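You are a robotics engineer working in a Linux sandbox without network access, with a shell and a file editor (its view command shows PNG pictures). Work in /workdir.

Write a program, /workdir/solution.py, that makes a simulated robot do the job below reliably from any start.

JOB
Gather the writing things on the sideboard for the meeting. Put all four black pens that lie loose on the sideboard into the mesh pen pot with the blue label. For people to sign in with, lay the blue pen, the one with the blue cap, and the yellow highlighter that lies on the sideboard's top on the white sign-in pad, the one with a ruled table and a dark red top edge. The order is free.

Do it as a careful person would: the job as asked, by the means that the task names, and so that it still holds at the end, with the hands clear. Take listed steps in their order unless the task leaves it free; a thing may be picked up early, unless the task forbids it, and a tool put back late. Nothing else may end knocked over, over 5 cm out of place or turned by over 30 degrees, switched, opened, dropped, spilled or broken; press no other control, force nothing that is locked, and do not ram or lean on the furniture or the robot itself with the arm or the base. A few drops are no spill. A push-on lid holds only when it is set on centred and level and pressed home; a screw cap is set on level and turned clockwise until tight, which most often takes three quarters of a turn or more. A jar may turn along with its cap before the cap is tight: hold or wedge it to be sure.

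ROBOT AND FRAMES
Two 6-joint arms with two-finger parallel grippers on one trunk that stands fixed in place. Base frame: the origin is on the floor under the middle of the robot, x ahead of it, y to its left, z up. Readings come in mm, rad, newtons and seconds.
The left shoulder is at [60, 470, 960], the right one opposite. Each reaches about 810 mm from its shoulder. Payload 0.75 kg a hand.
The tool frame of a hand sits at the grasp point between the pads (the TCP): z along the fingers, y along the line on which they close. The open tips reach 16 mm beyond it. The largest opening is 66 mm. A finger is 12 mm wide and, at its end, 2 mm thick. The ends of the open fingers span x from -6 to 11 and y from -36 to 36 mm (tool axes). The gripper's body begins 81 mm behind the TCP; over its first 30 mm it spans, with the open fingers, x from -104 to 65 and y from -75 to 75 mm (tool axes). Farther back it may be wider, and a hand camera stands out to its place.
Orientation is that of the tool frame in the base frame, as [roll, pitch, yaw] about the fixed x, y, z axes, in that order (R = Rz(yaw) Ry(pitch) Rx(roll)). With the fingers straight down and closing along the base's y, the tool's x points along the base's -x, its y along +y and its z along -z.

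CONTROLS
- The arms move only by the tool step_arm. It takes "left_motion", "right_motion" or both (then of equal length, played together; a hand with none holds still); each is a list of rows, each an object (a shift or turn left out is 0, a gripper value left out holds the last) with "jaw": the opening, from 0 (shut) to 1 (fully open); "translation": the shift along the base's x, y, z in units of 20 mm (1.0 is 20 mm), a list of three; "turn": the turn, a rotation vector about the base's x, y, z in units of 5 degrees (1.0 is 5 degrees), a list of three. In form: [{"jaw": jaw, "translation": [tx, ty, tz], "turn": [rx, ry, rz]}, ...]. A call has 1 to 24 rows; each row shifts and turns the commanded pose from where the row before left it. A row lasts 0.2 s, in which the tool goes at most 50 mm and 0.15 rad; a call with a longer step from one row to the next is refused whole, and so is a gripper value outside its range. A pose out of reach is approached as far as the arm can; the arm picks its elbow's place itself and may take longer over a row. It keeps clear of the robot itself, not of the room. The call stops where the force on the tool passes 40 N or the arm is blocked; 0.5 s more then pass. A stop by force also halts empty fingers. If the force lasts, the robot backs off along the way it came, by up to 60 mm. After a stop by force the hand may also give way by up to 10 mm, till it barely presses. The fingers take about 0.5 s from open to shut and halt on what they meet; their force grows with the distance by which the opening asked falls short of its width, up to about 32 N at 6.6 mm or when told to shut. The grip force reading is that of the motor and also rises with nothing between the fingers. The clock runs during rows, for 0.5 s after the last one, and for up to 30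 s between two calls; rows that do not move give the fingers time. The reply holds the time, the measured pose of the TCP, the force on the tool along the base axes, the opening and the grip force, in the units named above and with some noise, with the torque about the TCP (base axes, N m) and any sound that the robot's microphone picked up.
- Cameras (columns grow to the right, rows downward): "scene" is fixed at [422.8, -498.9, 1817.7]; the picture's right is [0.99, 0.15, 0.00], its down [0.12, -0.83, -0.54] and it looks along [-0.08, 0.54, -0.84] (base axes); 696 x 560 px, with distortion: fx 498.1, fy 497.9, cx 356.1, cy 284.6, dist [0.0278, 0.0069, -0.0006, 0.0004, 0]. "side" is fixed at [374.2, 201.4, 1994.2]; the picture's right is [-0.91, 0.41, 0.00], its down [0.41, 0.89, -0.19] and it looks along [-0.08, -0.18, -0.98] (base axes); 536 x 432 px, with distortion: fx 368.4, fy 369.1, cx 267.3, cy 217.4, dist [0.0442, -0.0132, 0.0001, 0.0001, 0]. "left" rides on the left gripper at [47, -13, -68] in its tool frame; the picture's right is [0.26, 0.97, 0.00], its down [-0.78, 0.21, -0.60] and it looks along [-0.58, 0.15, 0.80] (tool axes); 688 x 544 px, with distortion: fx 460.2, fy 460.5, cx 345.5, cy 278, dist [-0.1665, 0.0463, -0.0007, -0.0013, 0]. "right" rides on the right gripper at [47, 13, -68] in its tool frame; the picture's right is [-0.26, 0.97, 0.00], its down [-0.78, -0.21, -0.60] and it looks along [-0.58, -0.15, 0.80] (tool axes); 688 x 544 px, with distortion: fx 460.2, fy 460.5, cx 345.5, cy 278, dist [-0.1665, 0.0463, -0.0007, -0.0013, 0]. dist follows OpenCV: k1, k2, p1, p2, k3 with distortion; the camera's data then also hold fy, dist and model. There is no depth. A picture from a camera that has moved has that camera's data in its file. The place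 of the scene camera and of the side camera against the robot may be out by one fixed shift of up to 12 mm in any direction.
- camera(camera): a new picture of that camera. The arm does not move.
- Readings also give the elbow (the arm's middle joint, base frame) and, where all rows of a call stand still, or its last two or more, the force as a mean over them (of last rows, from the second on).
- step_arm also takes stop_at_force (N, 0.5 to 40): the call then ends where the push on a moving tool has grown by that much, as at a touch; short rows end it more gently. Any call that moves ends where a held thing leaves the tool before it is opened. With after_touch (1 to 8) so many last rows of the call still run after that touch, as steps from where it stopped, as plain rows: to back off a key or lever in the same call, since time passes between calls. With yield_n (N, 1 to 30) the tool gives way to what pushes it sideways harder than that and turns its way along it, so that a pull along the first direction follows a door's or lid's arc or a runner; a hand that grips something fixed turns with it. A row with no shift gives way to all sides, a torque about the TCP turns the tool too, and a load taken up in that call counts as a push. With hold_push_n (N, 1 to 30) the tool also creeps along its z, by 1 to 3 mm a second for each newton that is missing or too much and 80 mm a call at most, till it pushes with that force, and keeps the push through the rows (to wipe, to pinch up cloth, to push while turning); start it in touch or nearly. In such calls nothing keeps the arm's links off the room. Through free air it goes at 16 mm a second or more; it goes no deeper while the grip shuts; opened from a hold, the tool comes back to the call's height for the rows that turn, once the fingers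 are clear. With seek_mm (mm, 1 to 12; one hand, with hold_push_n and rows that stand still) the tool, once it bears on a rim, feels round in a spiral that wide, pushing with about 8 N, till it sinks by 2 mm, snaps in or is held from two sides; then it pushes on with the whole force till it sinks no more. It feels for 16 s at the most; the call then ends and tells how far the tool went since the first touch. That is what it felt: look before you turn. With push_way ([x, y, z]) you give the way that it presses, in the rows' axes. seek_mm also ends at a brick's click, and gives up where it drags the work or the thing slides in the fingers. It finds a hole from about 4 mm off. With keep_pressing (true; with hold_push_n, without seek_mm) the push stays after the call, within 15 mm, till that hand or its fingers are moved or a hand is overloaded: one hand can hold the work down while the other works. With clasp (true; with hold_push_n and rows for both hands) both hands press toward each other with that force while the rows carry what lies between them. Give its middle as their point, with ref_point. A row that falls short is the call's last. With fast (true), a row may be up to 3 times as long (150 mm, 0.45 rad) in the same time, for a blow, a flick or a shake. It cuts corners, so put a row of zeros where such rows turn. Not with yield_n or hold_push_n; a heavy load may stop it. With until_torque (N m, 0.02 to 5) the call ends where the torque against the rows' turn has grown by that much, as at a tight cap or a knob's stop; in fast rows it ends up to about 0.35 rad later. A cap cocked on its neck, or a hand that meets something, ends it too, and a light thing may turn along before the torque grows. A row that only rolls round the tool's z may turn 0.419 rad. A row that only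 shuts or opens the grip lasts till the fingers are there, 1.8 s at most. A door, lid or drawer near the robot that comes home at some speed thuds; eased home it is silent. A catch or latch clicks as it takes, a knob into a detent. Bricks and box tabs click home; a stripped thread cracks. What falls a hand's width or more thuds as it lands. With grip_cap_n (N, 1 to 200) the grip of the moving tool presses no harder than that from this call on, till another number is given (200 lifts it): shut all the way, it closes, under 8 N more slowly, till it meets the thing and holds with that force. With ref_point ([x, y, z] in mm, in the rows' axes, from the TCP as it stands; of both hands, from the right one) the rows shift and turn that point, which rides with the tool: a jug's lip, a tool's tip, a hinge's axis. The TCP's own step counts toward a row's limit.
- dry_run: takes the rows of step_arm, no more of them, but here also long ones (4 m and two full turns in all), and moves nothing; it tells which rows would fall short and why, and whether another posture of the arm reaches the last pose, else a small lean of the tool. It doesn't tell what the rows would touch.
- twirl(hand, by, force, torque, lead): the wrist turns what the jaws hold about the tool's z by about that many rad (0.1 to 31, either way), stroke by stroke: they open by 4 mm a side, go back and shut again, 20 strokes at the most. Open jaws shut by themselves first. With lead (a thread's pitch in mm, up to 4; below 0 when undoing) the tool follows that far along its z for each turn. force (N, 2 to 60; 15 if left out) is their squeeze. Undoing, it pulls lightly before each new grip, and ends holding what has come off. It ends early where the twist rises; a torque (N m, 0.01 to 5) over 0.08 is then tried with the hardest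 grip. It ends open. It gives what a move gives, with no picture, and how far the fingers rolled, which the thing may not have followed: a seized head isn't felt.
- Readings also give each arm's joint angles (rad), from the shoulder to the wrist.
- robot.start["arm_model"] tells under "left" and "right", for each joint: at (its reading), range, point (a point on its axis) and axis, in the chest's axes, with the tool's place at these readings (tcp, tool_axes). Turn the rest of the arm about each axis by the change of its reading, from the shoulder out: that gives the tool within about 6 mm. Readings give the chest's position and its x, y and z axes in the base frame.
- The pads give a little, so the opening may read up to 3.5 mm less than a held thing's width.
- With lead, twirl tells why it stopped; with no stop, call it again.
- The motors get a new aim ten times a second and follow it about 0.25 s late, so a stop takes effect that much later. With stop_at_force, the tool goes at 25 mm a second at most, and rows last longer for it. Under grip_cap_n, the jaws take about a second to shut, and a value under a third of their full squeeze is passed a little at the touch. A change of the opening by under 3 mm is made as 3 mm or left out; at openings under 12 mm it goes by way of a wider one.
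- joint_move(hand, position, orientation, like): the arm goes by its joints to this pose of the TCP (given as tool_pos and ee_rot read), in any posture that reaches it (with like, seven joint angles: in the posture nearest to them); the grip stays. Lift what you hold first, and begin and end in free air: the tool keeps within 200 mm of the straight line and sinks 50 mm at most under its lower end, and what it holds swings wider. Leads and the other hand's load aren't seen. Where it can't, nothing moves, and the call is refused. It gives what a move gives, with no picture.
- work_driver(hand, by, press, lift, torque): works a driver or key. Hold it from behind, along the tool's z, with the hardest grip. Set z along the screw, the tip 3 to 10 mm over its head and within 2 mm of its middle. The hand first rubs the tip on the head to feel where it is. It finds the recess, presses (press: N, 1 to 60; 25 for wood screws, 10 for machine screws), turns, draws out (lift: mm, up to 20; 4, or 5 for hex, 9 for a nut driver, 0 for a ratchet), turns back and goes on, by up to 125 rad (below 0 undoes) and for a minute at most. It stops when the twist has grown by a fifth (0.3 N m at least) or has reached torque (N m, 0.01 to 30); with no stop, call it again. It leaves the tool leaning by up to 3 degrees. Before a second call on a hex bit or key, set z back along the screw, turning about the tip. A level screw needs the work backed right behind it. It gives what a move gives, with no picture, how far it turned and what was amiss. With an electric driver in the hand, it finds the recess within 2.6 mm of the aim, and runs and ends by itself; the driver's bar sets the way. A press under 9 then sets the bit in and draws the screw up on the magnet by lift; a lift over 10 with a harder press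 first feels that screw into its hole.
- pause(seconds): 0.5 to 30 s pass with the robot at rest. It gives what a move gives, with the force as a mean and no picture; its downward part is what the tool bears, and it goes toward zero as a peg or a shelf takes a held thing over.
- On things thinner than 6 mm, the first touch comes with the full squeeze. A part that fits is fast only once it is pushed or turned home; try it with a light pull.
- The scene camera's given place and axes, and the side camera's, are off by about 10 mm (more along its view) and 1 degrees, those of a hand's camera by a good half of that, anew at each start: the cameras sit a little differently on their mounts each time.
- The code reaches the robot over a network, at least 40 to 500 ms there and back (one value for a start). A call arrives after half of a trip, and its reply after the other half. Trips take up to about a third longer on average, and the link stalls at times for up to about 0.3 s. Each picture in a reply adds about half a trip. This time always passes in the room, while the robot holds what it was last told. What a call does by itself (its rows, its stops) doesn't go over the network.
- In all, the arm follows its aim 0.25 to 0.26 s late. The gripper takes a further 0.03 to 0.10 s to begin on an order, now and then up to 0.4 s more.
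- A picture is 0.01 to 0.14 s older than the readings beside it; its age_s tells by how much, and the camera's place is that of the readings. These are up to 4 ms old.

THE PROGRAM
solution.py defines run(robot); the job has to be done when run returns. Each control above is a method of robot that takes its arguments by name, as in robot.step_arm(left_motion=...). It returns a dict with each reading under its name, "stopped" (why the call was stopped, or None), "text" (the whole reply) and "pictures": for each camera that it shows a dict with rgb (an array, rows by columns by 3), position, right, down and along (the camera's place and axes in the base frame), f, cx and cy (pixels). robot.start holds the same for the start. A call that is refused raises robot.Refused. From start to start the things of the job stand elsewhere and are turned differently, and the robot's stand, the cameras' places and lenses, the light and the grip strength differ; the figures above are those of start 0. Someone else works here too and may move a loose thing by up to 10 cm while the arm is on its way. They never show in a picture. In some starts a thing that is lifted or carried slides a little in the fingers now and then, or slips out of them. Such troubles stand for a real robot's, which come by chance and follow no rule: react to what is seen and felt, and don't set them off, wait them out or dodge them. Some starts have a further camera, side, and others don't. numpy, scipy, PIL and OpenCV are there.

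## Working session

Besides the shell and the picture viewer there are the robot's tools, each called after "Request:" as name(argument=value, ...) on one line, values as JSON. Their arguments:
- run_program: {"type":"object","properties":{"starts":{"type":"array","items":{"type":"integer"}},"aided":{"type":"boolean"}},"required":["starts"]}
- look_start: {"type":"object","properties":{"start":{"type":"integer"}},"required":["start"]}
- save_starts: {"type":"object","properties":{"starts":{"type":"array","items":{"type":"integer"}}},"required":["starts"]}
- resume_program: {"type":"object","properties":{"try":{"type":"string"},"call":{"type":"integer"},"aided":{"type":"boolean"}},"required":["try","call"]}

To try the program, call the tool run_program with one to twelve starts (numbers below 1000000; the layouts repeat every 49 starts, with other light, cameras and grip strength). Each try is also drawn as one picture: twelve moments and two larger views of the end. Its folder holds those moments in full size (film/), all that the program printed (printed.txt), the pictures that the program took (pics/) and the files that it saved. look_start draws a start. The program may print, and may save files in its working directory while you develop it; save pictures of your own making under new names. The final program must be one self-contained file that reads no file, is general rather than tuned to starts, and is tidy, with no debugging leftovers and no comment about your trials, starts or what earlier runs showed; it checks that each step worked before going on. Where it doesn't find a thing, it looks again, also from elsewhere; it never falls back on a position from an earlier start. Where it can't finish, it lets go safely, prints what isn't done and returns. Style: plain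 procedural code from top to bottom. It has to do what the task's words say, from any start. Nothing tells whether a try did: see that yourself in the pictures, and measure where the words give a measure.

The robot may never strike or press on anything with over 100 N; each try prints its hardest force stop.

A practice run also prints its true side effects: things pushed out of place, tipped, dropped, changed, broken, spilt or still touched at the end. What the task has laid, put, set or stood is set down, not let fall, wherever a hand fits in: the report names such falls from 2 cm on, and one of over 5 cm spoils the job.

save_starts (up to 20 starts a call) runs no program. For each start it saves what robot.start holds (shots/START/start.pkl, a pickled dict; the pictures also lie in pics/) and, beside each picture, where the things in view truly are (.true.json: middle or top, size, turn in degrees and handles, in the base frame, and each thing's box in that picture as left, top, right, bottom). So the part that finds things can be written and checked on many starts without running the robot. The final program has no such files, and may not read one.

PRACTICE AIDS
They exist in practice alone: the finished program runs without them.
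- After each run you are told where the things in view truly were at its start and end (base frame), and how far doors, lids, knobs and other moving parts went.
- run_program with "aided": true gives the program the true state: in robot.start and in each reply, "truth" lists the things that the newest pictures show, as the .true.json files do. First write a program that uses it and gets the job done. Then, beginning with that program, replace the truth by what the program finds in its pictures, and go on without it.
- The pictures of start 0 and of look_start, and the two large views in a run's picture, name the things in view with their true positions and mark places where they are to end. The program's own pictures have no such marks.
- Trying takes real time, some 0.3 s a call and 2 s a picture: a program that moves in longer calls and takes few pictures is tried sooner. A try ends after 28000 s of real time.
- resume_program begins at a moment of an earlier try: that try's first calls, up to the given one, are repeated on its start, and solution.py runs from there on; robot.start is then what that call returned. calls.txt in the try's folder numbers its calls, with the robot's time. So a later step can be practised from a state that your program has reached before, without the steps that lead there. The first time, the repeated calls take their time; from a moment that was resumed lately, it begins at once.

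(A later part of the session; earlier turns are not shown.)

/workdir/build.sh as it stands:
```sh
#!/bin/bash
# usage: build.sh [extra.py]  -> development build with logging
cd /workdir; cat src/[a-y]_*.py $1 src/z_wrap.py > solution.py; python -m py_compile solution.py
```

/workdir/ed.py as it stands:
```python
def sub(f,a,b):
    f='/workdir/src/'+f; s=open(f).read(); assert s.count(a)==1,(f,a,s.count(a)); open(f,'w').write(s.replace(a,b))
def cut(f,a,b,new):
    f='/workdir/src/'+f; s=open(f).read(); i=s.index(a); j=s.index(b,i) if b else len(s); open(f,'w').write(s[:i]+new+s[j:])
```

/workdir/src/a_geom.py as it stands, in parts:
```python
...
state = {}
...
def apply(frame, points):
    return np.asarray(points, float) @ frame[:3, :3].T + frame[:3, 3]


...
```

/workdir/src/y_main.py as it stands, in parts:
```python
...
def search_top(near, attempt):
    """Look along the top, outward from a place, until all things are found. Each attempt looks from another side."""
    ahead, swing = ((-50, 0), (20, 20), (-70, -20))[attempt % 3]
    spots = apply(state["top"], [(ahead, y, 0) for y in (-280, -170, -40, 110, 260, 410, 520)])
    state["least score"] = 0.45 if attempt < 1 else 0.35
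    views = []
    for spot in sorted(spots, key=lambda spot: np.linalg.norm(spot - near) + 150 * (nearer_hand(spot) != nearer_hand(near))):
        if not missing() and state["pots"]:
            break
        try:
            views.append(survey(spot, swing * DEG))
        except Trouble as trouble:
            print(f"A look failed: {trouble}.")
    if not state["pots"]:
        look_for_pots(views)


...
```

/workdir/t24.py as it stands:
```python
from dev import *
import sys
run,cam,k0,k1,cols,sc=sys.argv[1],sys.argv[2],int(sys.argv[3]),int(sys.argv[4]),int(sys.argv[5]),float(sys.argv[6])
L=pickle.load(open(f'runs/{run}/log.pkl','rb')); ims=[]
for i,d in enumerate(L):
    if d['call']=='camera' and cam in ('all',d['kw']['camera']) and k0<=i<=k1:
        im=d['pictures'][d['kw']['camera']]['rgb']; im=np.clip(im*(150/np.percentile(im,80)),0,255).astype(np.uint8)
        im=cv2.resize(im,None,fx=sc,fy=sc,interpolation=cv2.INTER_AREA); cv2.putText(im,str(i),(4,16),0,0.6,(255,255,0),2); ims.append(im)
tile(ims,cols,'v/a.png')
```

View /workdir/v/a.png

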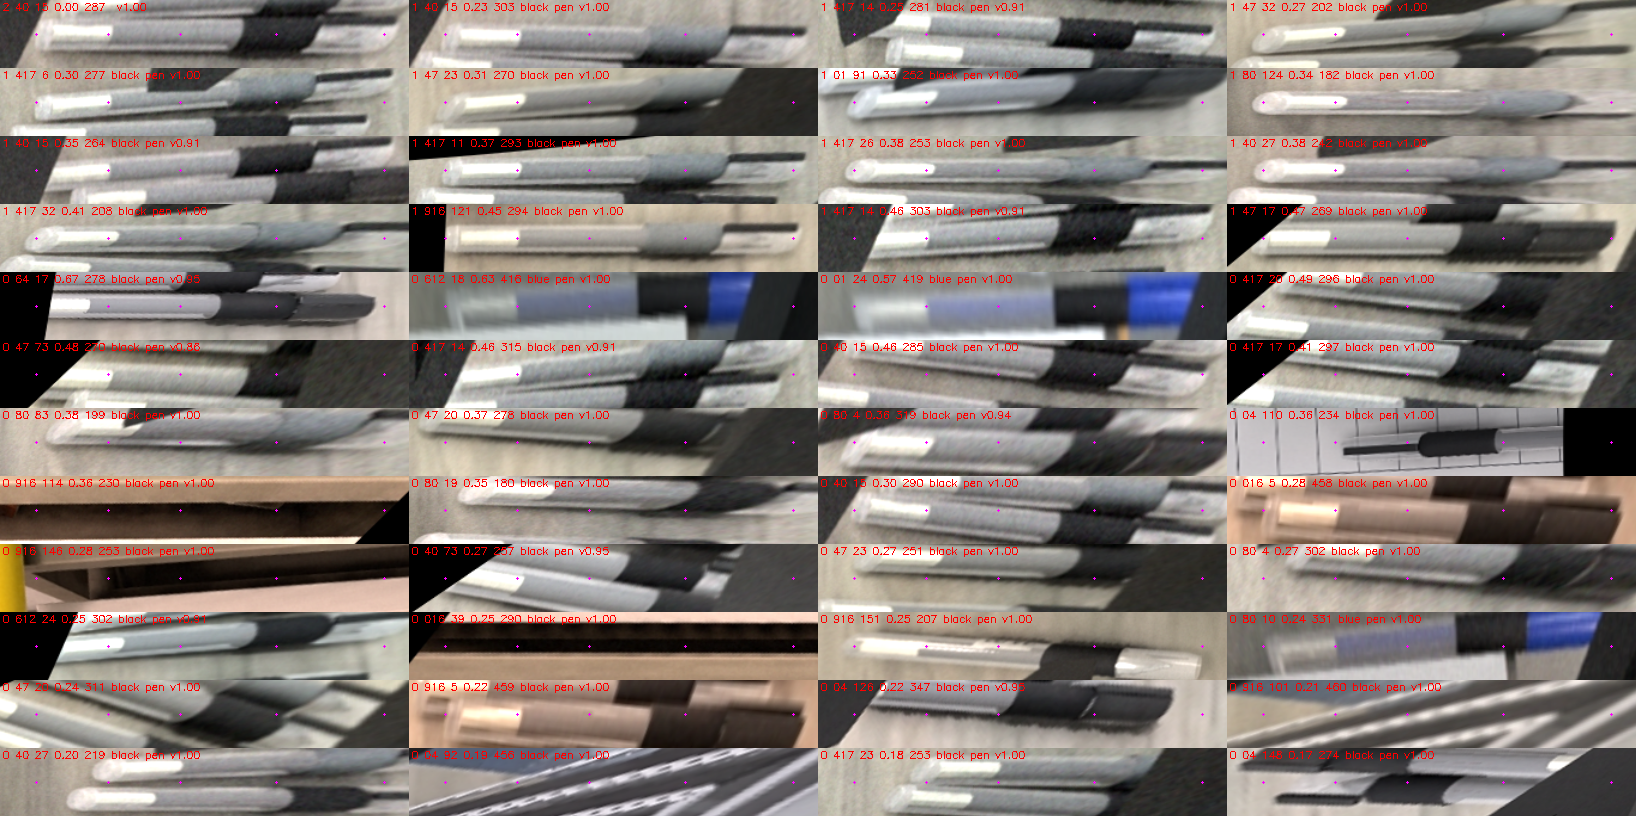

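```bash
cd /workdir && grep -v "   pots\|   move\|   jaw\|TRUE" runs/010_start4/out.txt | sed -n 8,42p | cut -c1-200; python t24.py 010_start4 all 36 126 5 0.45
```

```text
[44 t98]   notice right blue  1.01 [-111.6  119.1    4.7] 180 known 2
[46 t103]   notice right  known 2
[48 t107]   notice right black 0.92 [ -41.  -191.2    4.7] 0|black 0.89 [ -61.3 -167.4    4.7] 1|black 0.86 [ -47.4 -155.9    4.7] 0|black 0.57 [ -30.7 -205.8    4.7] -2 known 6
[48 t107] PLAN ('right', 'black 0.92 [ -41.  -191.2    4.7] 0', 'pad', 'black 0.92 [-91.5 -84.   12.7] 0', 0.53, 70, array([ 0.,  0., -7.]))
[50 t112]   notice right black 0.92 [ -41.5 -191.1    4.7] 1|black 0.89 [ -61.5 -167.4    4.7] 1|black 0.87 [ -47.8 -155.9    4.7] 1|black 0.64 [ -30.9 -205.8    4.7] -2 known 6
[67 t141]   notice right black 0.27 [-91.4 -82.   12.7] -1 known 6
[67 t141] PLAN ('right', 'black 0.64 [ -30.9 -205.8    4.7] -2', 'pad', 'black 0.64 [-91.5 -48.   12.7] 0', 0.24, 86, array([  0.,  15., -13.]))
[69 t145]   notice right black 0.92 [ -61.2 -167.4    4.7] 1|black 0.86 [ -47.7 -155.7    4.7] 1|black 0.56 [ -30.8 -205.7    4.7] -2 known 6
[86 t174]   notice right black 0.60 [-91.2 -79.5  12.7] 2 known 6
[88 t177]   notice right black 0.44 [-90.5 -79.1  12.7] 2 known 5
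[88 t177] PRINT Trying again, as the black pen isn't where it was.
[90 t181]   notice right black 0.87 [ -47.5 -156.2    4.7] 0|black 0.87 [ -61.8 -167.6    4.7] 1|black 0.57 [-91.4 -84.1  12.7] -1 known 5
[92 t185]   notice right  known 5
[94 t190]   notice right black 0.49 [-90.1 -79.2  12.7] 2 known 5
[96 t194]   notice right blue  1.00 [-111.1  118.9    4.7] -180 known 5
[99 t205]   notice left  known 5
[101 t210]   notice left highl 1.00 [-122.8  420.6    8. ] 0 known 5
[103 t213]   notice left  known 5
[106 t222]   notice right black 0.87 [ -47.2 -155.3    4.7] 1 known 5
[108 t226]   notice right  known 5
[110 t231]   notice right  known 5
[112 t235]   notice right  known 5
[115 t247]   notice left  known 5
[117 t251]   notice left  known 5
[119 t255]   notice left  known 5
[122 t264]   notice right black 0.72 [ -47.5 -156.     4.7] 0|black 0.67 [ -61.4 -167.7    4.7] 1|black 0.62 [-91.2 -83.9  12.7] -0 known 5
[124 t268]   notice right  known 5
[126 t273]   notice right black 0.45 [-88.8 -45.5  12.7] 3|black 0.44 [-90.4 -80.2  12.7] 2 known 6
[126 t273] PLAN ('right', 'black 0.45 [-88.8 -45.5  12.7] 3', 'pot', 'black 0.45 [ -96.4 -294.1   85.3] 165', 0.95, 24, array([ 0., 35.,  0.]))
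[129 t283]   notice right black 0.63 [-91.5 -79.6  12.7] 1|black 0.35 [-89.3 -47.2  12.7] 0 known 6
[144 t314] PLAN ('right', 'black 0.63 [-91.5 -79.6  12.7] 1', 'pot', 'black 0.63 [-102.6 -317.3   85.3] 165', 0.95, 24, array([ 0., 35.,  0.]))
[150 t324]   notice right black 0.65 [-91.8 -80.5  12.7] -1 known 5
[167 t361] PLAN ('right', 'black 0.72 [ -47.5 -156.     4.7] 0', 'pot', 'black 0.72 [ -99.5 -305.7   85.3] 165', 0.81, 17, array([ 0., 35.,  0.]))
[171 t371]   notice right black 0.81 [ -48.7 -154.6    4.7] 0|black 0.74 [ -62.  -166.3    4.7] 1 known 4
[189 t408] PLAN ('right', 'black 0.74 [ -62.  -166.3    4.7] 1', 'pot', 'black 0.74 [-100.2 -307.4   85.3] 150', 0.82, 24, array([ 0., 35., -7.]))
```

View /workdir/v/a.png

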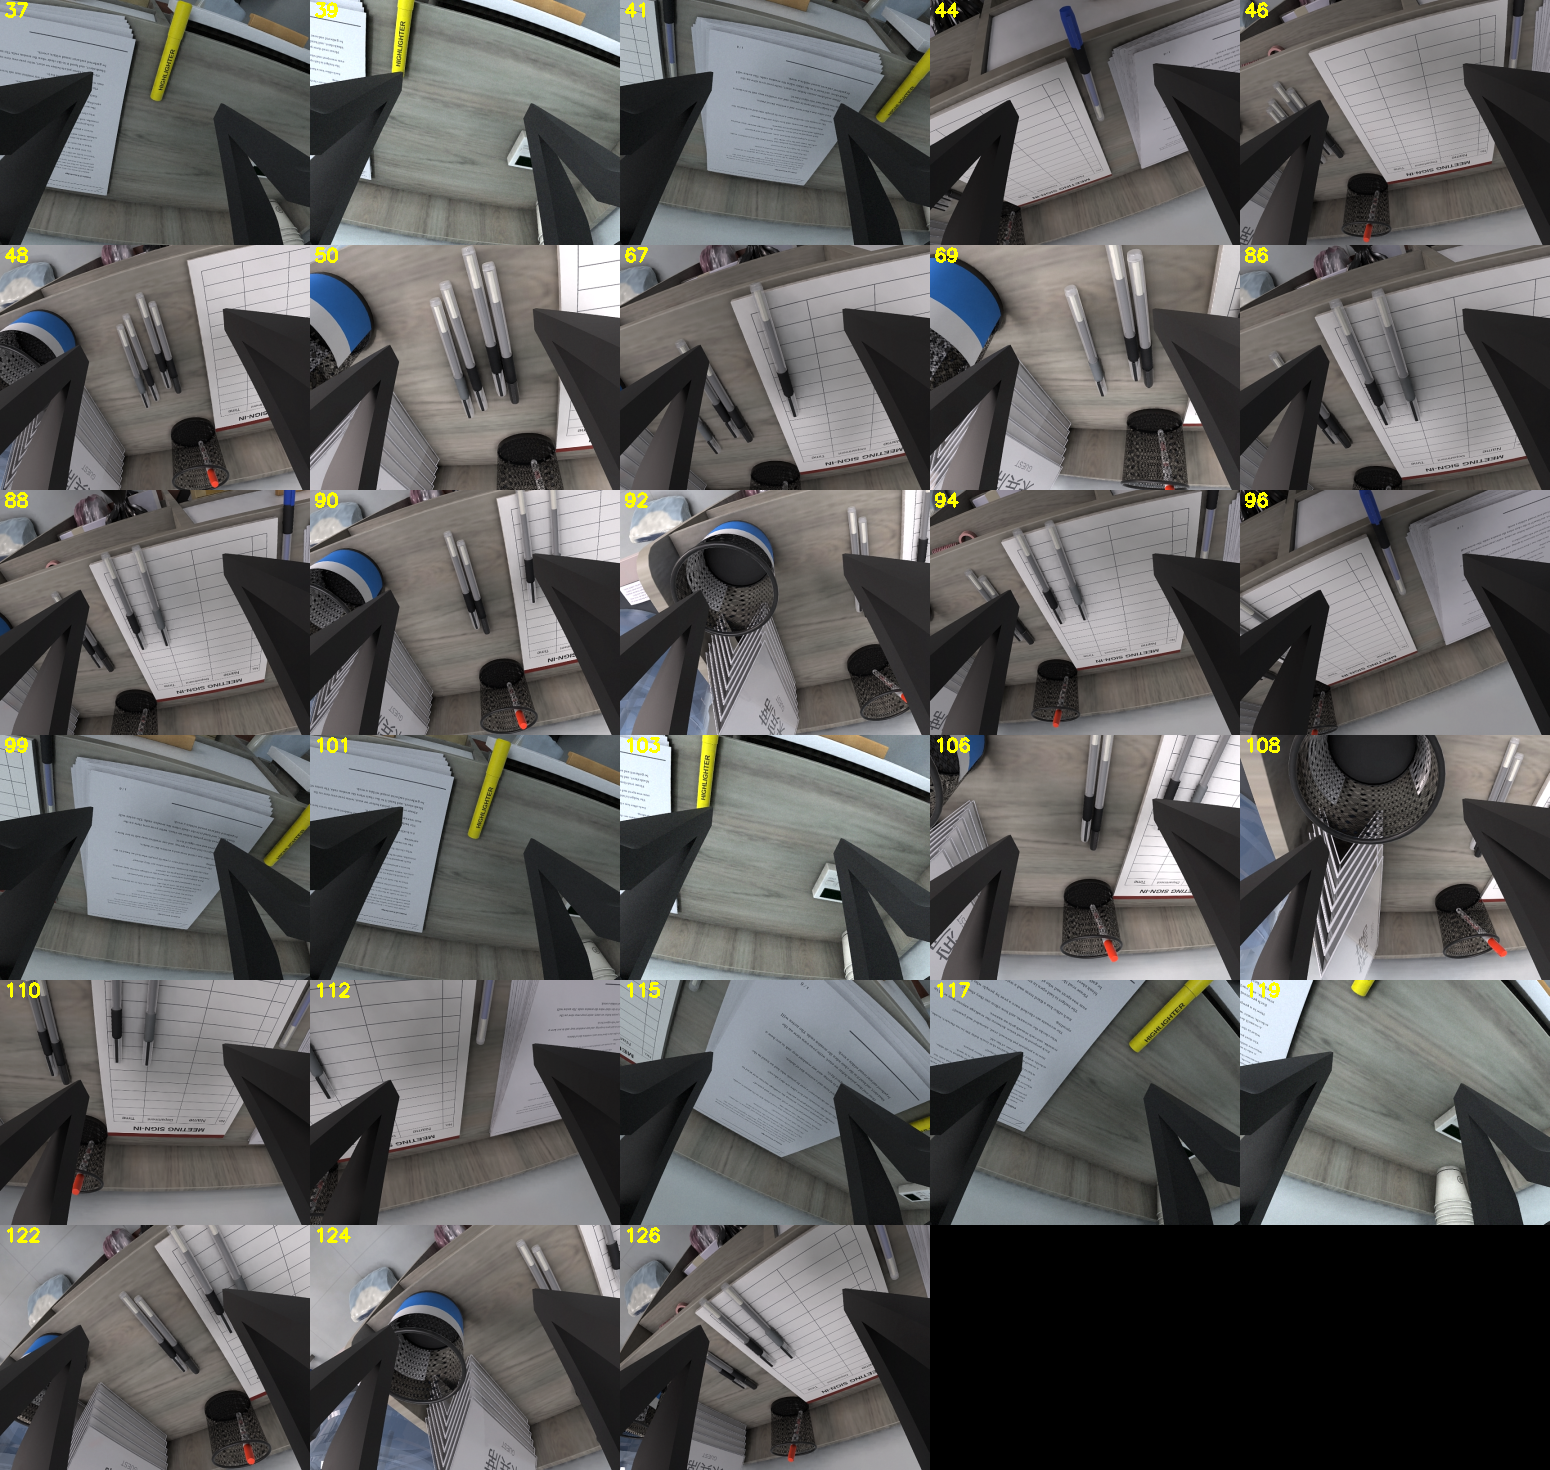

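```bash
cd /workdir && python - <<'EOF'
from ed import *
sub('y_main.py','''    ahead, swing = ((-50, 0), (20, 20), (-70, -20))[attempt % 3]
    spots = apply(state["top"], [(ahead, y, 0) for y in (-280, -170, -40, 110, 260, 410, 520)])
''','''    ahead, aside, swing = ((-50, 0, 0), (-75, 45, 20), (-30, -40, -20))[attempt % 3]
    spots = apply(state["top"], [(ahead, aside + y, 0) for y in (-280, -170, -40, 110, 260, 410, 520)])
''')
EOF
./build.sh
```

```text
(no output)
```

Request:
run_program(starts=[37,38,34,12,9,0], aided=true)

```text
start 37: the program ran to its end; ended at 645 s after 286 calls; force stops 1, the hardest at 40 N; side effects: none; picture: runs/011_start37/film.png
truly, at the start (base frame, mm): gel pen middle [530.0, -276.0, 905.0], turned 88.0 degrees; blue-labelled pen pot middle [457.0, -348.0, 949.0], turned 12.0 degrees; gel pen middle [519.0, -261.0, 905.0], turned 90.0 degrees; gel pen middle [499.0, -237.0, 905.0], turned 90.0 degrees; gel pen middle [513.0, -225.0, 905.0], turned 91.0 degrees; gel pen middle [447.0, 47.0, 905.0], turned -90.0 degrees; sign-in pad middle [560.0, -71.0, 904.0], turned -90.0 degrees; highlighter middle [441.0, 347.0, 908.0], turned -90.0 degrees; highlighter cap middle [393.0, 347.0, 909.0], turned -90.0 degrees; guest sign middle [627.0, -401.0, 1029.0], turned -90.0 degrees; start key middle [562.0, 551.0, 919.0], slid to -0.0 (shut 0.0, open 2.0); pen cap middle [561.0, -237.0, 906.0], turned 90.0 degrees; chair sign middle [627.0, -401.0, 1014.0], turned -90.0 degrees; second key middle [562.0, 570.0, 919.0], slid to -0.0 (shut 0.0, open 2.0); minute key middle [562.0, 588.0, 919.0], slid to -0.0 (shut 0.0, open 2.0); observer sign middle [627.0, -401.0, 998.0], turned -90.0 degrees
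truly, at the end (base frame, mm): gel pen middle [530.0, -276.0, 905.0], turned 88.0 degrees; blue-labelled pen pot middle [457.0, -348.0, 949.0], turned 12.0 degrees; gel pen middle [519.0, -261.0, 905.0], turned 90.0 degrees; gel pen middle [499.0, -237.0, 905.0], turned 90.0 degrees; gel pen middle [513.0, -225.0, 905.0], turned 91.0 degrees; gel pen middle [447.0, 47.0, 905.0], turned -90.0 degrees; sign-in pad middle [560.0, -71.0, 904.0], turned -90.0 degrees; highlighter middle [441.0, 347.0, 908.0], turned -90.0 degrees; highlighter cap middle [393.0, 347.0, 909.0], turned -90.0 degrees; printed paper slip middle [467.0, -558.0, 881.0], its own corners [[450.0, -533.0, 880.0], [450.0, -583.0, 880.0], [484.0, -583.0, 880.0], [484.0, -533.0, 880.0]], 100% lying open; guest sign middle [627.0, -401.0, 1029.0], turned -90.0 degrees; chair sign middle [627.0, -401.0, 1014.0], turned -90.0 degrees
truly, parts that move: start key slides from 0 (shut) to 2 (open) mm: -0 at the start, -0 to -0 on the way, -0 at the end; second key slides from 0 (shut) to 2 (open) mm: -0 at the start, -0 to -0 on the way, -0 at the end; minute key slides from 0 (shut) to 2 (open) mm: -0 at the start, -0 to -0 on the way, -0 at the end; left drawer slides from 0 (shut) to 230 (open) mm: 36 at the start, 36 to 36 on the way, 36 at the end
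Trying again, as the black pen isn't where it was.
Trying again, as the black pen isn't where it was.
Trying again, as the black pen isn't where it was.
Trying again, as the black pen isn't where it was.
Trying again, as the black pen isn't where it was.
Trying again, as the black pen isn't where it was.
Trying again, as the black pen isn't where it was.
Trying again, as the black pen isn't where it was.
Trying again, as the black pen isn't where it was.
Trying again, as the right arm was stopped in row 3 (right hand): the force on the tool passed its limit at 40 N (the readings are from after the stop); the commanded pose is now the measured one.
Trying again, as the black pen isn't where it was.
Trying again, as the black pen isn't where it was.
Trying again, as the black pen isn't where it was.
Trying again, as the black pen isn't where it was.
Trying again, as the black pen isn't where it was.
Trying again, as the black pen isn't where it was.
Trying again, as the black pen isn't where it was.
Trying again, as the black pen isn't where it was.
Trying again, as the black pen isn't where it was.
Trying again, as the black pen isn't where it was.
Trying again, as the black pen isn't where it was.
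Trying again, as the black pen isn't where it was.
Trying again, as the black pen isn't where it was.
Trying again, as the black pen isn't where it was.
Trying again, as the black pen isn't where it was.
Trying again, as the black pen isn't where it was.
Not done: the blue pen isn't on the pad; the highlighter isn't on the pad; 4 of the black pens weren't put into the pot.

start 38: the program ran to its end; ended at 482 s after 254 calls; force stops 0; side effects: none; picture: runs/011_start38/film.png
truly, at the start (base frame, mm): gel pen middle [530.0, -226.0, 905.0], turned 88.0 degrees; blue-labelled pen pot middle [453.0, -309.0, 949.0], turned -139.0 degrees; gel pen middle [519.0, -211.0, 905.0], turned 90.0 degrees; gel pen middle [499.0, -187.0, 905.0], turned 90.0 degrees; gel pen middle [513.0, -175.0, 905.0], turned 91.0 degrees; gel pen middle [447.0, 97.0, 905.0], turned -90.0 degrees; sign-in pad middle [560.0, -21.0, 904.0], turned -90.0 degrees; highlighter middle [441.0, 397.0, 908.0], turned -90.0 degrees; highlighter cap middle [393.0, 397.0, 909.0], turned -90.0 degrees; start key middle [562.0, 601.0, 919.0], slid to -0.0 (shut 0.0, open 2.0); second key middle [562.0, 620.0, 919.0], slid to -0.0 (shut 0.0, open 2.0); minute key middle [562.0, 638.0, 919.0], slid to -0.0 (shut 0.0, open 2.0); pen cap middle [384.0, 97.0, 906.0], turned -90.0 degrees; digital timer middle [570.0, 620.0, 909.0], turned -90.0 degrees; pen cap middle [561.0, -187.0, 906.0], turned 90.0 degrees; printed handout middle [561.0, 243.0, 903.0], its own corners [[405.0, 337.0, 903.0], [421.0, 127.0, 903.0], [717.0, 149.0, 903.0], [701.0, 358.0, 903.0]], 100% lying open
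truly, at the end (base frame, mm): gel pen middle [473.0, -316.0, 974.0], turned -78.0 degrees; blue-labelled pen pot middle [453.0, -309.0, 949.0], turned -139.0 degrees; gel pen middle [464.0, -326.0, 971.0], turned -83.0 degrees; gel pen middle [470.0, -300.0, 971.0], turned 57.0 degrees; gel pen middle [461.0, -309.0, 972.0], turned -159.0 degrees; gel pen middle [539.0, -35.0, 913.0], turned -120.0 degrees; sign-in pad middle [561.0, -20.0, 904.0], turned -90.0 degrees; highlighter middle [540.0, 11.0, 916.0], turned -120.0 degrees; pen cap middle [428.0, -319.0, 921.0], turned -83.0 degrees; pen cap middle [428.0, -304.0, 920.0], turned -159.0 degrees; printed paper slip middle [467.0, -508.0, 881.0], its own corners [[450.0, -483.0, 880.0], [450.0, -533.0, 880.0], [484.0, -533.0, 880.0], [484.0, -483.0, 880.0]], 100% lying open; guest sign middle [627.0, -351.0, 1029.0], turned -90.0 degrees
truly, parts that move: start key slides from 0 (shut) to 2 (open) mm: -0 at the start, -0 to -0 on the way, -0 at the end; second key slides from 0 (shut) to 2 (open) mm: -0 at the start, -0 to -0 on the way, -0 at the end; minute key slides from 0 (shut) to 2 (open) mm: -0 at the start, -0 to -0 on the way, -0 at the end; middle drawer slides from 0 (shut) to 230 (open) mm: 0 at the start, 0 to 0 on the way, 0 at the end
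Trying again, as the black pen isn't in the fingers.
The job is done.

start 34: the program ran to its end; ended at 461 s after 271 calls; force stops 0; side effects: none; picture: runs/011_start34/film.png
truly, at the start (base frame, mm): gel pen middle [480.0, -326.0, 905.0], turned 88.0 degrees; blue-labelled pen pot middle [410.0, -400.0, 949.0], turned 8.0 degrees; gel pen middle [469.0, -311.0, 905.0], turned 90.0 degrees; gel pen middle [449.0, -287.0, 905.0], turned 90.0 degrees; gel pen middle [463.0, -275.0, 905.0], turned 91.0 degrees; gel pen middle [397.0, -3.0, 905.0], turned -90.0 degrees; sign-in pad middle [510.0, -121.0, 904.0], turned -90.0 degrees; highlighter middle [391.0, 297.0, 908.0], turned -90.0 degrees; highlighter cap middle [343.0, 297.0, 909.0], turned -90.0 degrees; start key middle [512.0, 501.0, 919.0], slid to -0.0 (shut 0.0, open 2.0); second key middle [512.0, 520.0, 919.0], slid to -0.0 (shut 0.0, open 2.0); minute key middle [512.0, 538.0, 919.0], slid to -0.0 (shut 0.0, open 2.0); digital timer middle [520.0, 520.0, 909.0], turned -90.0 degrees; guest sign middle [577.0, -451.0, 1029.0], turned -90.0 degrees; pen cap middle [511.0, -287.0, 906.0], turned 90.0 degrees; chair sign middle [577.0, -451.0, 1014.0], turned -90.0 degrees
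truly, at the end (base frame, mm): gel pen middle [428.0, -388.0, 972.0], turned 179.0 degrees; blue-labelled pen pot middle [410.0, -400.0, 949.0], turned 8.0 degrees; gel pen middle [418.0, -390.0, 974.0], turned -69.0 degrees; gel pen middle [419.0, -422.0, 982.0], turned -84.0 degrees; gel pen middle [432.0, -409.0, 976.0], turned 153.0 degrees; gel pen middle [519.0, -193.0, 913.0], turned -90.0 degrees; sign-in pad middle [511.0, -120.0, 904.0], turned -90.0 degrees; highlighter middle [493.0, -112.0, 916.0], turned -135.0 degrees; pen cap middle [383.0, -408.0, 933.0], turned -84.0 degrees; pen cap middle [390.0, -407.0, 921.0], turned -69.0 degrees; pen cap middle [403.0, -409.0, 920.0], turned 153.0 degrees; pen cap middle [395.0, -377.0, 920.0], turned 179.0 degrees; printed paper slip middle [417.0, -608.0, 881.0], its own corners [[400.0, -583.0, 880.0], [400.0, -633.0, 880.0], [434.0, -633.0, 880.0], [434.0, -583.0, 880.0]], 100% lying open; guest sign middle [577.0, -451.0, 1029.0], turned -90.0 degrees; chair sign middle [577.0, -451.0, 1014.0], turned -90.0 degrees; observer sign middle [577.0, -451.0, 998.0], turned -90.0 degrees
truly, parts that move: start key slides from 0 (shut) to 2 (open) mm: -0 at the start, -0 to -0 on the way, -0 at the end; second key slides from 0 (shut) to 2 (open) mm: -0 at the start, -0 to -0 on the way, -0 at the end; minute key slides from 0 (shut) to 2 (open) mm: -0 at the start, -0 to -0 on the way, -0 at the end; middle drawer slides from 0 (shut) to 230 (open) mm: 0 at the start, 0 to 0 on the way, 0 at the end
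The job is done.

start 12: the program ran to its end; ended at 326 s after 177 calls; force stops 0; side effects: none; picture: runs/011_start12/film.png
truly, at the start (base frame, mm): gel pen middle [480.0, -276.0, 905.0], turned 88.0 degrees; blue-labelled pen pot middle [406.0, -406.0, 949.0], turned -177.0 degrees; gel pen middle [469.0, -261.0, 905.0], turned 90.0 degrees; gel pen middle [449.0, -237.0, 905.0], turned 90.0 degrees; gel pen middle [463.0, -225.0, 905.0], turned 91.0 degrees; gel pen middle [397.0, 47.0, 905.0], turned -90.0 degrees; sign-in pad middle [510.0, -71.0, 904.0], turned -90.0 degrees; highlighter middle [391.0, 347.0, 908.0], turned -90.0 degrees; highlighter cap middle [343.0, 347.0, 909.0], turned -90.0 degrees; guest sign middle [577.0, -401.0, 1029.0], turned -90.0 degrees; chair sign middle [577.0, -401.0, 1014.0], turned -90.0 degrees; start key middle [512.0, 551.0, 919.0], slid to -0.0 (shut 0.0, open 2.0); second key middle [512.0, 570.0, 919.0], slid to -0.0 (shut 0.0, open 2.0); observer sign middle [577.0, -401.0, 998.0], turned -90.0 degrees; pen cap middle [511.0, -237.0, 906.0], turned 90.0 degrees; minute key middle [512.0, 588.0, 919.0], slid to -0.0 (shut 0.0, open 2.0)
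truly, at the end (base frame, mm): gel pen middle [413.0, -411.0, 973.0], turned -153.0 degrees; blue-labelled pen pot middle [406.0, -406.0, 949.0], turned -177.0 degrees; gel pen middle [425.0, -415.0, 974.0], turned -145.0 degrees; gel pen middle [427.0, -403.0, 972.0], turned -111.0 degrees; gel pen middle [419.0, -426.0, 975.0], turned 178.0 degrees; gel pen middle [488.0, -96.0, 913.0], turned -120.0 degrees; sign-in pad middle [510.0, -71.0, 904.0], turned -90.0 degrees; highlighter middle [511.0, -60.0, 916.0], turned -120.0 degrees; pen cap middle [394.0, -406.0, 921.0], turned 178.0 degrees; pen cap middle [388.0, -388.0, 921.0], turned -153.0 degrees; pen cap middle [399.0, -393.0, 921.0], turned -145.0 degrees; pen cap middle [401.0, -380.0, 921.0], turned -111.0 degrees; guest sign middle [577.0, -401.0, 1029.0], turned -90.0 degrees; printed paper slip middle [417.0, -558.0, 881.0], its own corners [[400.0, -533.0, 880.0], [400.0, -583.0, 880.0], [434.0, -583.0, 880.0], [434.0, -533.0, 880.0]], 100% lying open; chair sign middle [577.0, -401.0, 1014.0], turned -90.0 degrees; observer sign middle [577.0, -401.0, 998.0], turned -90.0 degrees
truly, parts that move: start key slides from 0 (shut) to 2 (open) mm: -0 at the start, -0 to -0 on the way, -0 at the end; second key slides from 0 (shut) to 2 (open) mm: -0 at the start, -0 to -0 on the way, -0 at the end; minute key slides from 0 (shut) to 2 (open) mm: -0 at the start, -0 to -0 on the way, -0 at the end; left drawer slides from 0 (shut) to 230 (open) mm: 36 at the start, 36 to 36 on the way, 36 at the end; middle drawer slides from 0 (shut) to 230 (open) mm: 0 at the start, 0 to 0 on the way, 0 at the end
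The job is done.

start 9: the program ran to its end; ended at 374 s after 215 calls; force stops 0; side effects: none; picture: runs/011_start9/film.png
truly, at the start (base frame, mm): gel pen middle [530.0, -326.0, 905.0], turned 88.0 degrees; blue-labelled pen pot middle [448.0, -422.0, 949.0], turned 165.0 degrees; gel pen middle [519.0, -311.0, 905.0], turned 90.0 degrees; gel pen middle [499.0, -287.0, 905.0], turned 90.0 degrees; gel pen middle [513.0, -275.0, 905.0], turned 91.0 degrees; gel pen middle [447.0, -3.0, 905.0], turned -90.0 degrees; sign-in pad middle [560.0, -121.0, 904.0], turned -90.0 degrees; highlighter middle [441.0, 297.0, 908.0], turned -90.0 degrees; highlighter cap middle [393.0, 297.0, 909.0], turned -90.0 degrees; start key middle [562.0, 501.0, 919.0], slid to -0.0 (shut 0.0, open 2.0); second key middle [562.0, 520.0, 919.0], slid to -0.0 (shut 0.0, open 2.0); minute key middle [562.0, 538.0, 919.0], slid to -0.0 (shut 0.0, open 2.0); digital timer middle [570.0, 520.0, 909.0], turned -90.0 degrees; pen cap middle [384.0, -3.0, 906.0], turned -90.0 degrees; pen cap middle [561.0, -287.0, 906.0], turned 90.0 degrees; left drawer middle [493.0, 484.0, 788.0], slid to 36.0 (shut 0.0, open 230.0)
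truly, at the end (base frame, mm): gel pen middle [474.0, -413.0, 977.0], turned 148.0 degrees; blue-labelled pen pot middle [448.0, -422.0, 949.0], turned 165.0 degrees; gel pen middle [472.0, -435.0, 976.0], turned -148.0 degrees; gel pen middle [460.0, -414.0, 974.0], turned -139.0 degrees; gel pen middle [461.0, -426.0, 970.0], turned -33.0 degrees; gel pen middle [606.0, -152.0, 913.0], turned -60.0 degrees; sign-in pad middle [560.0, -120.0, 904.0], turned -90.0 degrees; highlighter middle [496.0, -101.0, 916.0], turned -135.0 degrees; pen cap middle [423.0, -426.0, 920.0], turned -33.0 degrees; pen cap middle [430.0, -402.0, 921.0], turned -139.0 degrees; pen cap middle [449.0, -409.0, 921.0], turned 148.0 degrees; pen cap middle [465.0, -406.0, 921.0], turned -148.0 degrees; printed paper slip middle [467.0, -608.0, 881.0], its own corners [[450.0, -583.0, 880.0], [450.0, -633.0, 880.0], [484.0, -633.0, 880.0], [484.0, -583.0, 880.0]], 100% lying open; guest sign middle [627.0, -451.0, 1029.0], turned -90.0 degrees; chair sign middle [627.0, -451.0, 1014.0], turned -90.0 degrees
truly, parts that move: start key slides from 0 (shut) to 2 (open) mm: -0 at the start, -0 to -0 on the way, -0 at the end; second key slides from 0 (shut) to 2 (open) mm: -0 at the start, -0 to -0 on the way, -0 at the end; minute key slides from 0 (shut) to 2 (open) mm: -0 at the start, -0 to -0 on the way, -0 at the end; left drawer slides from 0 (shut) to 230 (open) mm: 36 at the start, 36 to 36 on the way, 36 at the end; middle drawer slides from 0 (shut) to 230 (open) mm: 0 at the start, 0 to 0 on the way, 0 at the end
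The job is done.

start 0: the program ran to its end; ended at 47 s after 22 calls; force stops 0; side effects: none; picture: runs/011_start0/film.png
truly, at the start (base frame, mm): gel pen middle [480.0, -226.0, 905.0], turned 88.0 degrees; blue-labelled pen pot middle [412.0, -322.0, 949.0], turned 84.0 degrees; gel pen middle [469.0, -211.0, 905.0], turned 90.0 degrees; gel pen middle [449.0, -187.0, 905.0], turned 90.0 degrees; gel pen middle [463.0, -175.0, 905.0], turned 91.0 degrees; gel pen middle [397.0, 97.0, 905.0], turned -90.0 degrees; sign-in pad middle [510.0, -21.0, 904.0], turned -90.0 degrees; highlighter middle [391.0, 397.0, 908.0], turned -90.0 degrees; highlighter cap middle [343.0, 397.0, 909.0], turned -90.0 degrees; start key middle [512.0, 601.0, 919.0], slid to -0.0 (shut 0.0, open 2.0); pen cap middle [511.0, -187.0, 906.0], turned 90.0 degrees; second key middle [512.0, 620.0, 919.0], slid to -0.0 (shut 0.0, open 2.0); guest sign middle [577.0, -351.0, 1029.0], turned -90.0 degrees; pen cap middle [525.0, -174.0, 906.0], turned 91.0 degrees; chair sign middle [577.0, -351.0, 1014.0], turned -90.0 degrees; minute key middle [512.0, 639.0, 919.0], slid to -0.0 (shut 0.0, open 2.0)
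truly, at the end (base frame, mm): gel pen middle [480.0, -226.0, 905.0], turned 88.0 degrees; blue-labelled pen pot middle [412.0, -322.0, 949.0], turned 84.0 degrees; gel pen middle [469.0, -211.0, 905.0], turned 90.0 degrees; gel pen middle [449.0, -187.0, 905.0], turned 90.0 degrees; gel pen middle [463.0, -175.0, 905.0], turned 91.0 degrees; gel pen middle [397.0, 97.0, 905.0], turned -90.0 degrees; sign-in pad middle [510.0, -21.0, 904.0], turned -90.0 degrees; highlighter middle [391.0, 397.0, 908.0], turned -90.0 degrees; highlighter cap middle [343.0, 397.0, 909.0], turned -90.0 degrees; printed paper slip middle [417.0, -508.0, 881.0], its own corners [[400.0, -483.0, 880.0], [400.0, -533.0, 880.0], [434.0, -533.0, 880.0], [434.0, -483.0, 880.0]], 100% lying open; guest sign middle [577.0, -351.0, 1029.0], turned -90.0 degrees; chair sign middle [577.0, -351.0, 1014.0], turned -90.0 degrees; observer sign middle [577.0, -351.0, 998.0], turned -90.0 degrees; staff sign middle [577.0, -351.0, 983.0], turned -90.0 degrees; digital timer middle [520.0, 620.0, 909.0], turned -90.0 degrees; speaker sign middle [577.0, -351.0, 967.0], turned -90.0 degrees
truly, parts that move: start key slides from 0 (shut) to 2 (open) mm: -0 at the start, -0 to -0 on the way, -0 at the end; second key slides from 0 (shut) to 2 (open) mm: -0 at the start, -0 to -0 on the way, -0 at the end; minute key slides from 0 (shut) to 2 (open) mm: -0 at the start, -0 to -0 on the way, -0 at the end; middle drawer slides from 0 (shut) to 230 (open) mm: 0 at the start, 0 to 0 on the way, 0 at the end
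Giving up, as the right arm didn't get there.
Not done: the blue pen isn't on the pad; the highlighter isn't on the pad; 4 of the black pens weren't put into the pot.
```

```bash
cd /workdir; echo == 0; cat runs/011_start0/out.txt | cut -c1-230 | tail -22; echo == 37;  grep -v "   pots\|   move\|   jaw" runs/011_start37/out.txt | cut -c1-230 | head -70
```

```text
== 0
[0 t0] true pad [510.0, -21.0, 904.0]
[0 t0]       TRUE gel pen [ -30 -205    5] y88 t90; blue-labelled  [ -98 -301   49] y84 t0; gel pen [ -41 -190    5] y90 t90; gel pen [ -61 -166    5] y90 t90; gel pen [ -47 -154    5] y91 t90; gel pen [-113  118    5] y-90 t90; s
[3 t0]       TRUE digital timer [ 10 641   9] y-90 t0
[3 t4]    move right [-269.  -409.9  300.1] err [-2.7 -1.2  2. ] dq [-22   0  -7  14  15  -9] F [ 9  2 12] open 65.9
[4 t9]    move left [-87.3 148.5 204.2] err [ 1.9 -2.5 -7.7] dq [  4  17  -5 -12  -1  10] F [-15  20 -12] open 65.9
[6 t14]    move left [-210.2   61.5  253.1] err [-1.  -2.6 -7.6] dq [-13  47 -57  22  60 -21] F [ 13 -20  12] open 65.9
[8 t17]    move left [-282.7   36.9  175.7] err [-3.4  1.9  4.8] dq [-13 -13   8  18   4   1] F [  3 -19   6] open 65.9
[10 t20]    move left [-124.    90.3  126.9] err [2.2 2.6 2.8] dq [ 22   0  -8 -43  16  16] F [-11  13  -5] open 65.9
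[12 t23]    move left [-252.2  170.1  153. ] err [ 0.9  5.1 -0.1] dq [ 10  -9   5 -11   9  31] F [  6 -14   4] open 65.9
[14 t26]    move left [-166.3  255.8  153. ] err [3.8 1.2 4.9] dq [ 29   3 -14 -47  10  40] F [10 -8  6] open 65.9
[16 t30]    move left [-68.  281.4 175.7] err [ 1.3  0.1 -4. ] dq [ 3 11  0 -5  2 -3] F [-17   3  -8] open 65.9
[17 t30] CALIBRATED left True 7 [ -0.02   0.     0.     0.06   0.04  -0.03  -5.74 -35.72   1.46   0.76   3.61   3.98  -9.95  -3.4    2.05  -0.01  -0.     0.  ]
[18 t30]       TRUE big pump bottl [  47 -581  260] y-90 t0; observer sign [  67 -330   98] y-90 t0; staff sign [  67 -330   83] y-90 t0
[18 t34]    move left [-269.   530.1  300.1] err [-2.9  1.2  3.2] dq [ 6 -7 -8  4  7  7] F [10  1 11] open 65.9
[19 t34]       TRUE gel pen [ 137 -133   63] y-92 t34
[19 t38]    move right [-122.3  -72.4  225. ] err [  3.7   8.8 -10.5] dq [  6  34 -19   2 -11  12] F [-18 -20 -14] open 65.9
[21 t42] PRINT Giving up, as the right arm didn't get there.
[22 t42]       TRUE speaker sign [  67 -330   67] y-90 t0
[22 t47]    move right [-269.  -409.9  300.1] err [-1.1  0.6  1.9] dq [-11  -5  -4  16  -1   8] F [ 9  3 11] open 65.9
[22 t47] PRINT Not done: the blue pen isn't on the pad; the highlighter isn't on the pad; 4 of the black pens weren't put into the pot.
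== 37
[0 t0] true pad [560.0, -71.0, 904.0]
[0 t0]       TRUE gel pen [ -30 -205    5] y88 t90; blue-labelled  [-103 -277   49] y12 t0; gel pen [ -41 -190    5] y90 t90; gel pen [ -61 -166    5] y90 t90; gel pen [ -47 -154    5] y91 t90; gel pen [-113  118    5] y-90 t90; s
[3 t0]       TRUE digital timer [ 10 641   9] y-90 t0
[17 t25] CALIBRATED left True 7 [ -0.02   0.01  -0.01   0.07  -0.05  -0.02 -13.36  -6.33   0.33   0.53   2.15   2.35  -4.7    2.04   0.61  -0.01   0.    -0.  ]
[19 t31]       TRUE gel pen [ 137 -133   63] y-92 t34; black pen pot [ 143 -148   49] y-90 t0
[25 t40]       TRUE pink tape roll [-109 -250 -160] y-90 t0
[27 t42]       TRUE staff sign [  67 -330   83] y-90 t0
[32 t54] CALIBRATED right True 7 [ -0.02   0.     0.01   0.05   0.01  -0.01   3.97 -11.55   1.18   1.06   2.63   0.75  -4.15   6.72  18.38  -0.     0.     0.01]
[35 t63] POTS [array([-104., -276.]), array([ 144., -148.])]
[37 t68]   notice left highl 1.00 [-121.1  421.     8. ] -0 known 1
[39 t71]   notice left  known 1
[41 t75]   notice left  known 1
[43 t78]   notice left blue  1.02 [-112.   119.5    4.7] 180 known 2
[46 t89]   notice right  known 2
[48 t92]   notice right black 0.94 [ -40.  -190.4    4.7] 0|black 0.69 [ -29.  -205.3    4.7] -2 known 4
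[49 t92]       TRUE speaker sign [  67 -330   67] y-90 t0
[50 t95]   notice right  known 4
[53 t102]   notice left highl 1.00 [-123.6  421.2    8. ] -0 known 4
[55 t105]   notice left  known 4
[57 t110]   notice left black 0.40 [-158.4  632.1    4.7] -91 known 5
[59 t114]   notice left blue  1.02 [-112.4  119.5    4.7] 180 known 5
[62 t124]   notice right  known 5
[64 t127]   notice right black 0.93 [ -40.3 -189.3    4.7] 0|black 0.92 [ -60.  -165.4    4.7] 1|black 0.85 [ -46.3 -153.7    4.7] 1|black 0.54 [ -29.1 -204.1    4.7] -2 known 7
[64 t127] PLAN ('right', 'black 0.85 [ -46.3 -153.7    4.7] 1', 'pad', 'black 0.85 [-74.5 -84.   12.7] 0', 0.59, 70, array([ 0.,  0., -7.]))
[66 t133]   notice right black 0.88 [ -40.3 -189.8    4.7] 0|black 0.53 [ -29.5 -204.4    4.7] -2 known 7
[68 t135]   notice right black 0.86 [ -39.8 -189.9    4.7] 0|black 0.48 [ -29.1 -204.7    4.7] -2 known 7
[68 t135] PRINT Trying again, as the black pen isn't where it was.
[68 t135] PLAN ('right', 'black 0.92 [ -60.  -165.4    4.7] 1', 'pad', 'black 0.92 [-74.5 -84.   12.7] 0', 0.3, 108, array([ 0.,  8., -7.]))
[70 t140]   notice right black 0.91 [ -40.9 -190.3    4.7] 0|black 0.56 [ -29.8 -204.9    4.7] -2 known 6
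[72 t142]   notice right black 0.89 [ -39.8 -189.8    4.7] 1|black 0.59 [ -29.  -204.7    4.7] -2 known 6
[72 t142] PRINT Trying again, as the black pen isn't where it was.
[74 t145]   notice right black 0.95 [ -40.  -190.5    4.7] 0|black 0.69 [ -28.7 -205.     4.7] -2 known 6
[76 t148]   notice right  known 6
[78 t152]   notice right  known 6
[81 t162]   notice left blue  1.02 [-112.2  119.5    4.7] 180 known 6
[83 t166]   notice left  known 6
[85 t169]   notice left  known 6
[87 t172]   notice left  known 6
[90 t179]   notice right black 0.93 [ -39.9 -189.2    4.7] 0|black 0.91 [ -60.1 -165.3    4.7] 1|black 0.85 [ -46.3 -153.6    4.7] 0 known 7
[90 t179] PLAN ('right', 'black 0.85 [ -46.3 -153.6    4.7] 0', 'pad', 'black 0.85 [-31.5 -84.   12.7] 0', 0.48, 86, array([ 0., 15., -7.]))
[92 t185]   notice right black 0.85 [ -41.3 -189.9    4.7] 0|black 0.46 [ -29.8 -204.5    4.7] -2 known 7
[94 t188]   notice right black 0.88 [ -40.  -189.8    4.7] 0|black 0.52 [ -29.  -204.6    4.7] -2 known 7
[94 t188] PRINT Trying again, as the black pen isn't where it was.
[94 t188] PLAN ('right', 'black 0.88 [ -40.  -189.8    4.7] 0', 'pad', 'black 0.88 [-91.5 -84.   12.7] 0', 0.21, 86, array([180.,   8.,   0.]))
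[97 t198]   notice right black 0.83 [ -48.6 -155.2    4.7] 0|black 0.81 [ -62.8 -166.6    4.7] 1 known 7
[99 t201]   notice right black 0.85 [ -62.8 -167.4    4.7] 1|black 0.82 [ -49.1 -155.5    4.7] 1 known 7
[99 t201] PRINT Trying again, as the black pen isn't where it was.
[99 t201] PLAN ('right', 'black 0.82 [ -49.1 -155.5    4.7] 1', 'pad', 'black 0.82 [-56.5 -84.   12.7] 0', 0.41, 108, array([ 0., 15.,  0.]))
[102 t212]   notice right black 0.89 [ -40.9 -189.9    4.7] 0|black 0.55 [ -30.  -204.8    4.7] -2 known 7
[104 t215]   notice right black 0.92 [ -39.4 -190.1    4.7] 0|black 0.70 [ -28.8 -204.9    4.7] -2 known 7
[104 t215] PRINT Trying again, as the black pen isn't where it was.
[104 t215] PLAN ('right', 'black 0.70 [ -28.8 -204.9    4.7] -2', 'pad', 'black 0.70 [-91.5 -84.   12.7] 0', 0.18, 70, array([180.,   8.,   7.]))
[107 t226]   notice right black 0.87 [ -42.5 -190.4    4.7] 0|black 0.83 [ -62.3 -166.5    4.7] 1|black 0.65 [ -49.5 -154.9    4.7] 1 known 7
[109 t228]   notice right black 0.86 [ -42.5 -190.9    4.7] 0|black 0.81 [ -62.8 -167.2    4.7] 0|black 0.71 [ -48.6 -155.3    4.7] 1 known 7
[109 t228] PRINT Trying again, as the black pen isn't where it was.
[109 t228] PLAN ('right', 'black 0.71 [ -48.6 -155.3    4.7] 1', 'pad', 'black 0.71 [-56.5 -84.   12.7] 0', 0.4, 70, array([  0.,   8., -13.]))
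[112 t238]   notice right black 0.81 [ -40.9 -189.9    4.7] -1|black 0.43 [ -29.5 -204.2    4.7] -2 known 7
[114 t241]   notice right black 0.83 [ -40.1 -189.9    4.7] 0|black 0.46 [ -28.8 -204.7    4.7] -2 known 7
[114 t241] PRINT Trying again, as the black pen isn't where it was.
[114 t241] PLAN ('right', 'black 0.46 [ -28.8 -204.7    4.7] -2', 'pad', 'black 0.46 [-91.5 -84.   12.7] 0', 0.16, 86, array([180.,   0.,   7.]))
[117 t251]   notice right black 0.84 [ -42.3 -190.7    4.7] 0|black 0.81 [ -62.1 -166.8    4.7] 0|black 0.68 [ -48.3 -155.2    4.7] 0 known 7
[119 t254]   notice right black 0.88 [ -42.2 -190.8    4.7] 0|black 0.83 [ -62.7 -167.1    4.7] 1|black 0.72 [ -48.  -155.3    4.7] 1 known 7
[119 t254] PRINT Trying again, as the black pen isn't where it was.
[119 t254] PLAN ('right', 'black 0.72 [ -48.  -155.3    4.7] 1', 'pad', 'black 0.72 [-74.5 -84.   12.7] 0', 0.35, 70, array([ 0.,  0., -7.]))
[122 t264]   notice right black 0.87 [ -40.  -190.2    4.7] 0|black 0.53 [ -29.  -205.     4.7] -2 known 7
[124 t267]   notice right black 0.88 [ -39.6 -189.7    4.7] 0|black 0.55 [ -28.7 -204.6    4.7] -2 known 7
[124 t267] PRINT Trying again, as the black pen isn't where it was.
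[124 t267] PLAN ('right', 'black 0.88 [ -39.6 -189.7    4.7] 0', 'pad', 'black 0.88 [-91.5 -84.   12.7] 0', 0.16, 86, array([180.,   0.,   7.]))
[127 t278]   notice right black 0.84 [ -48.4 -154.9    4.7] 1|black 0.84 [ -62.5 -166.5    4.7] 1 known 7
[128 t278]    ! stopped in row 3 (right hand): the force on the tool passed its limit at 40 N (the readings are from after the stop); the commanded pose is now the measured one []
```

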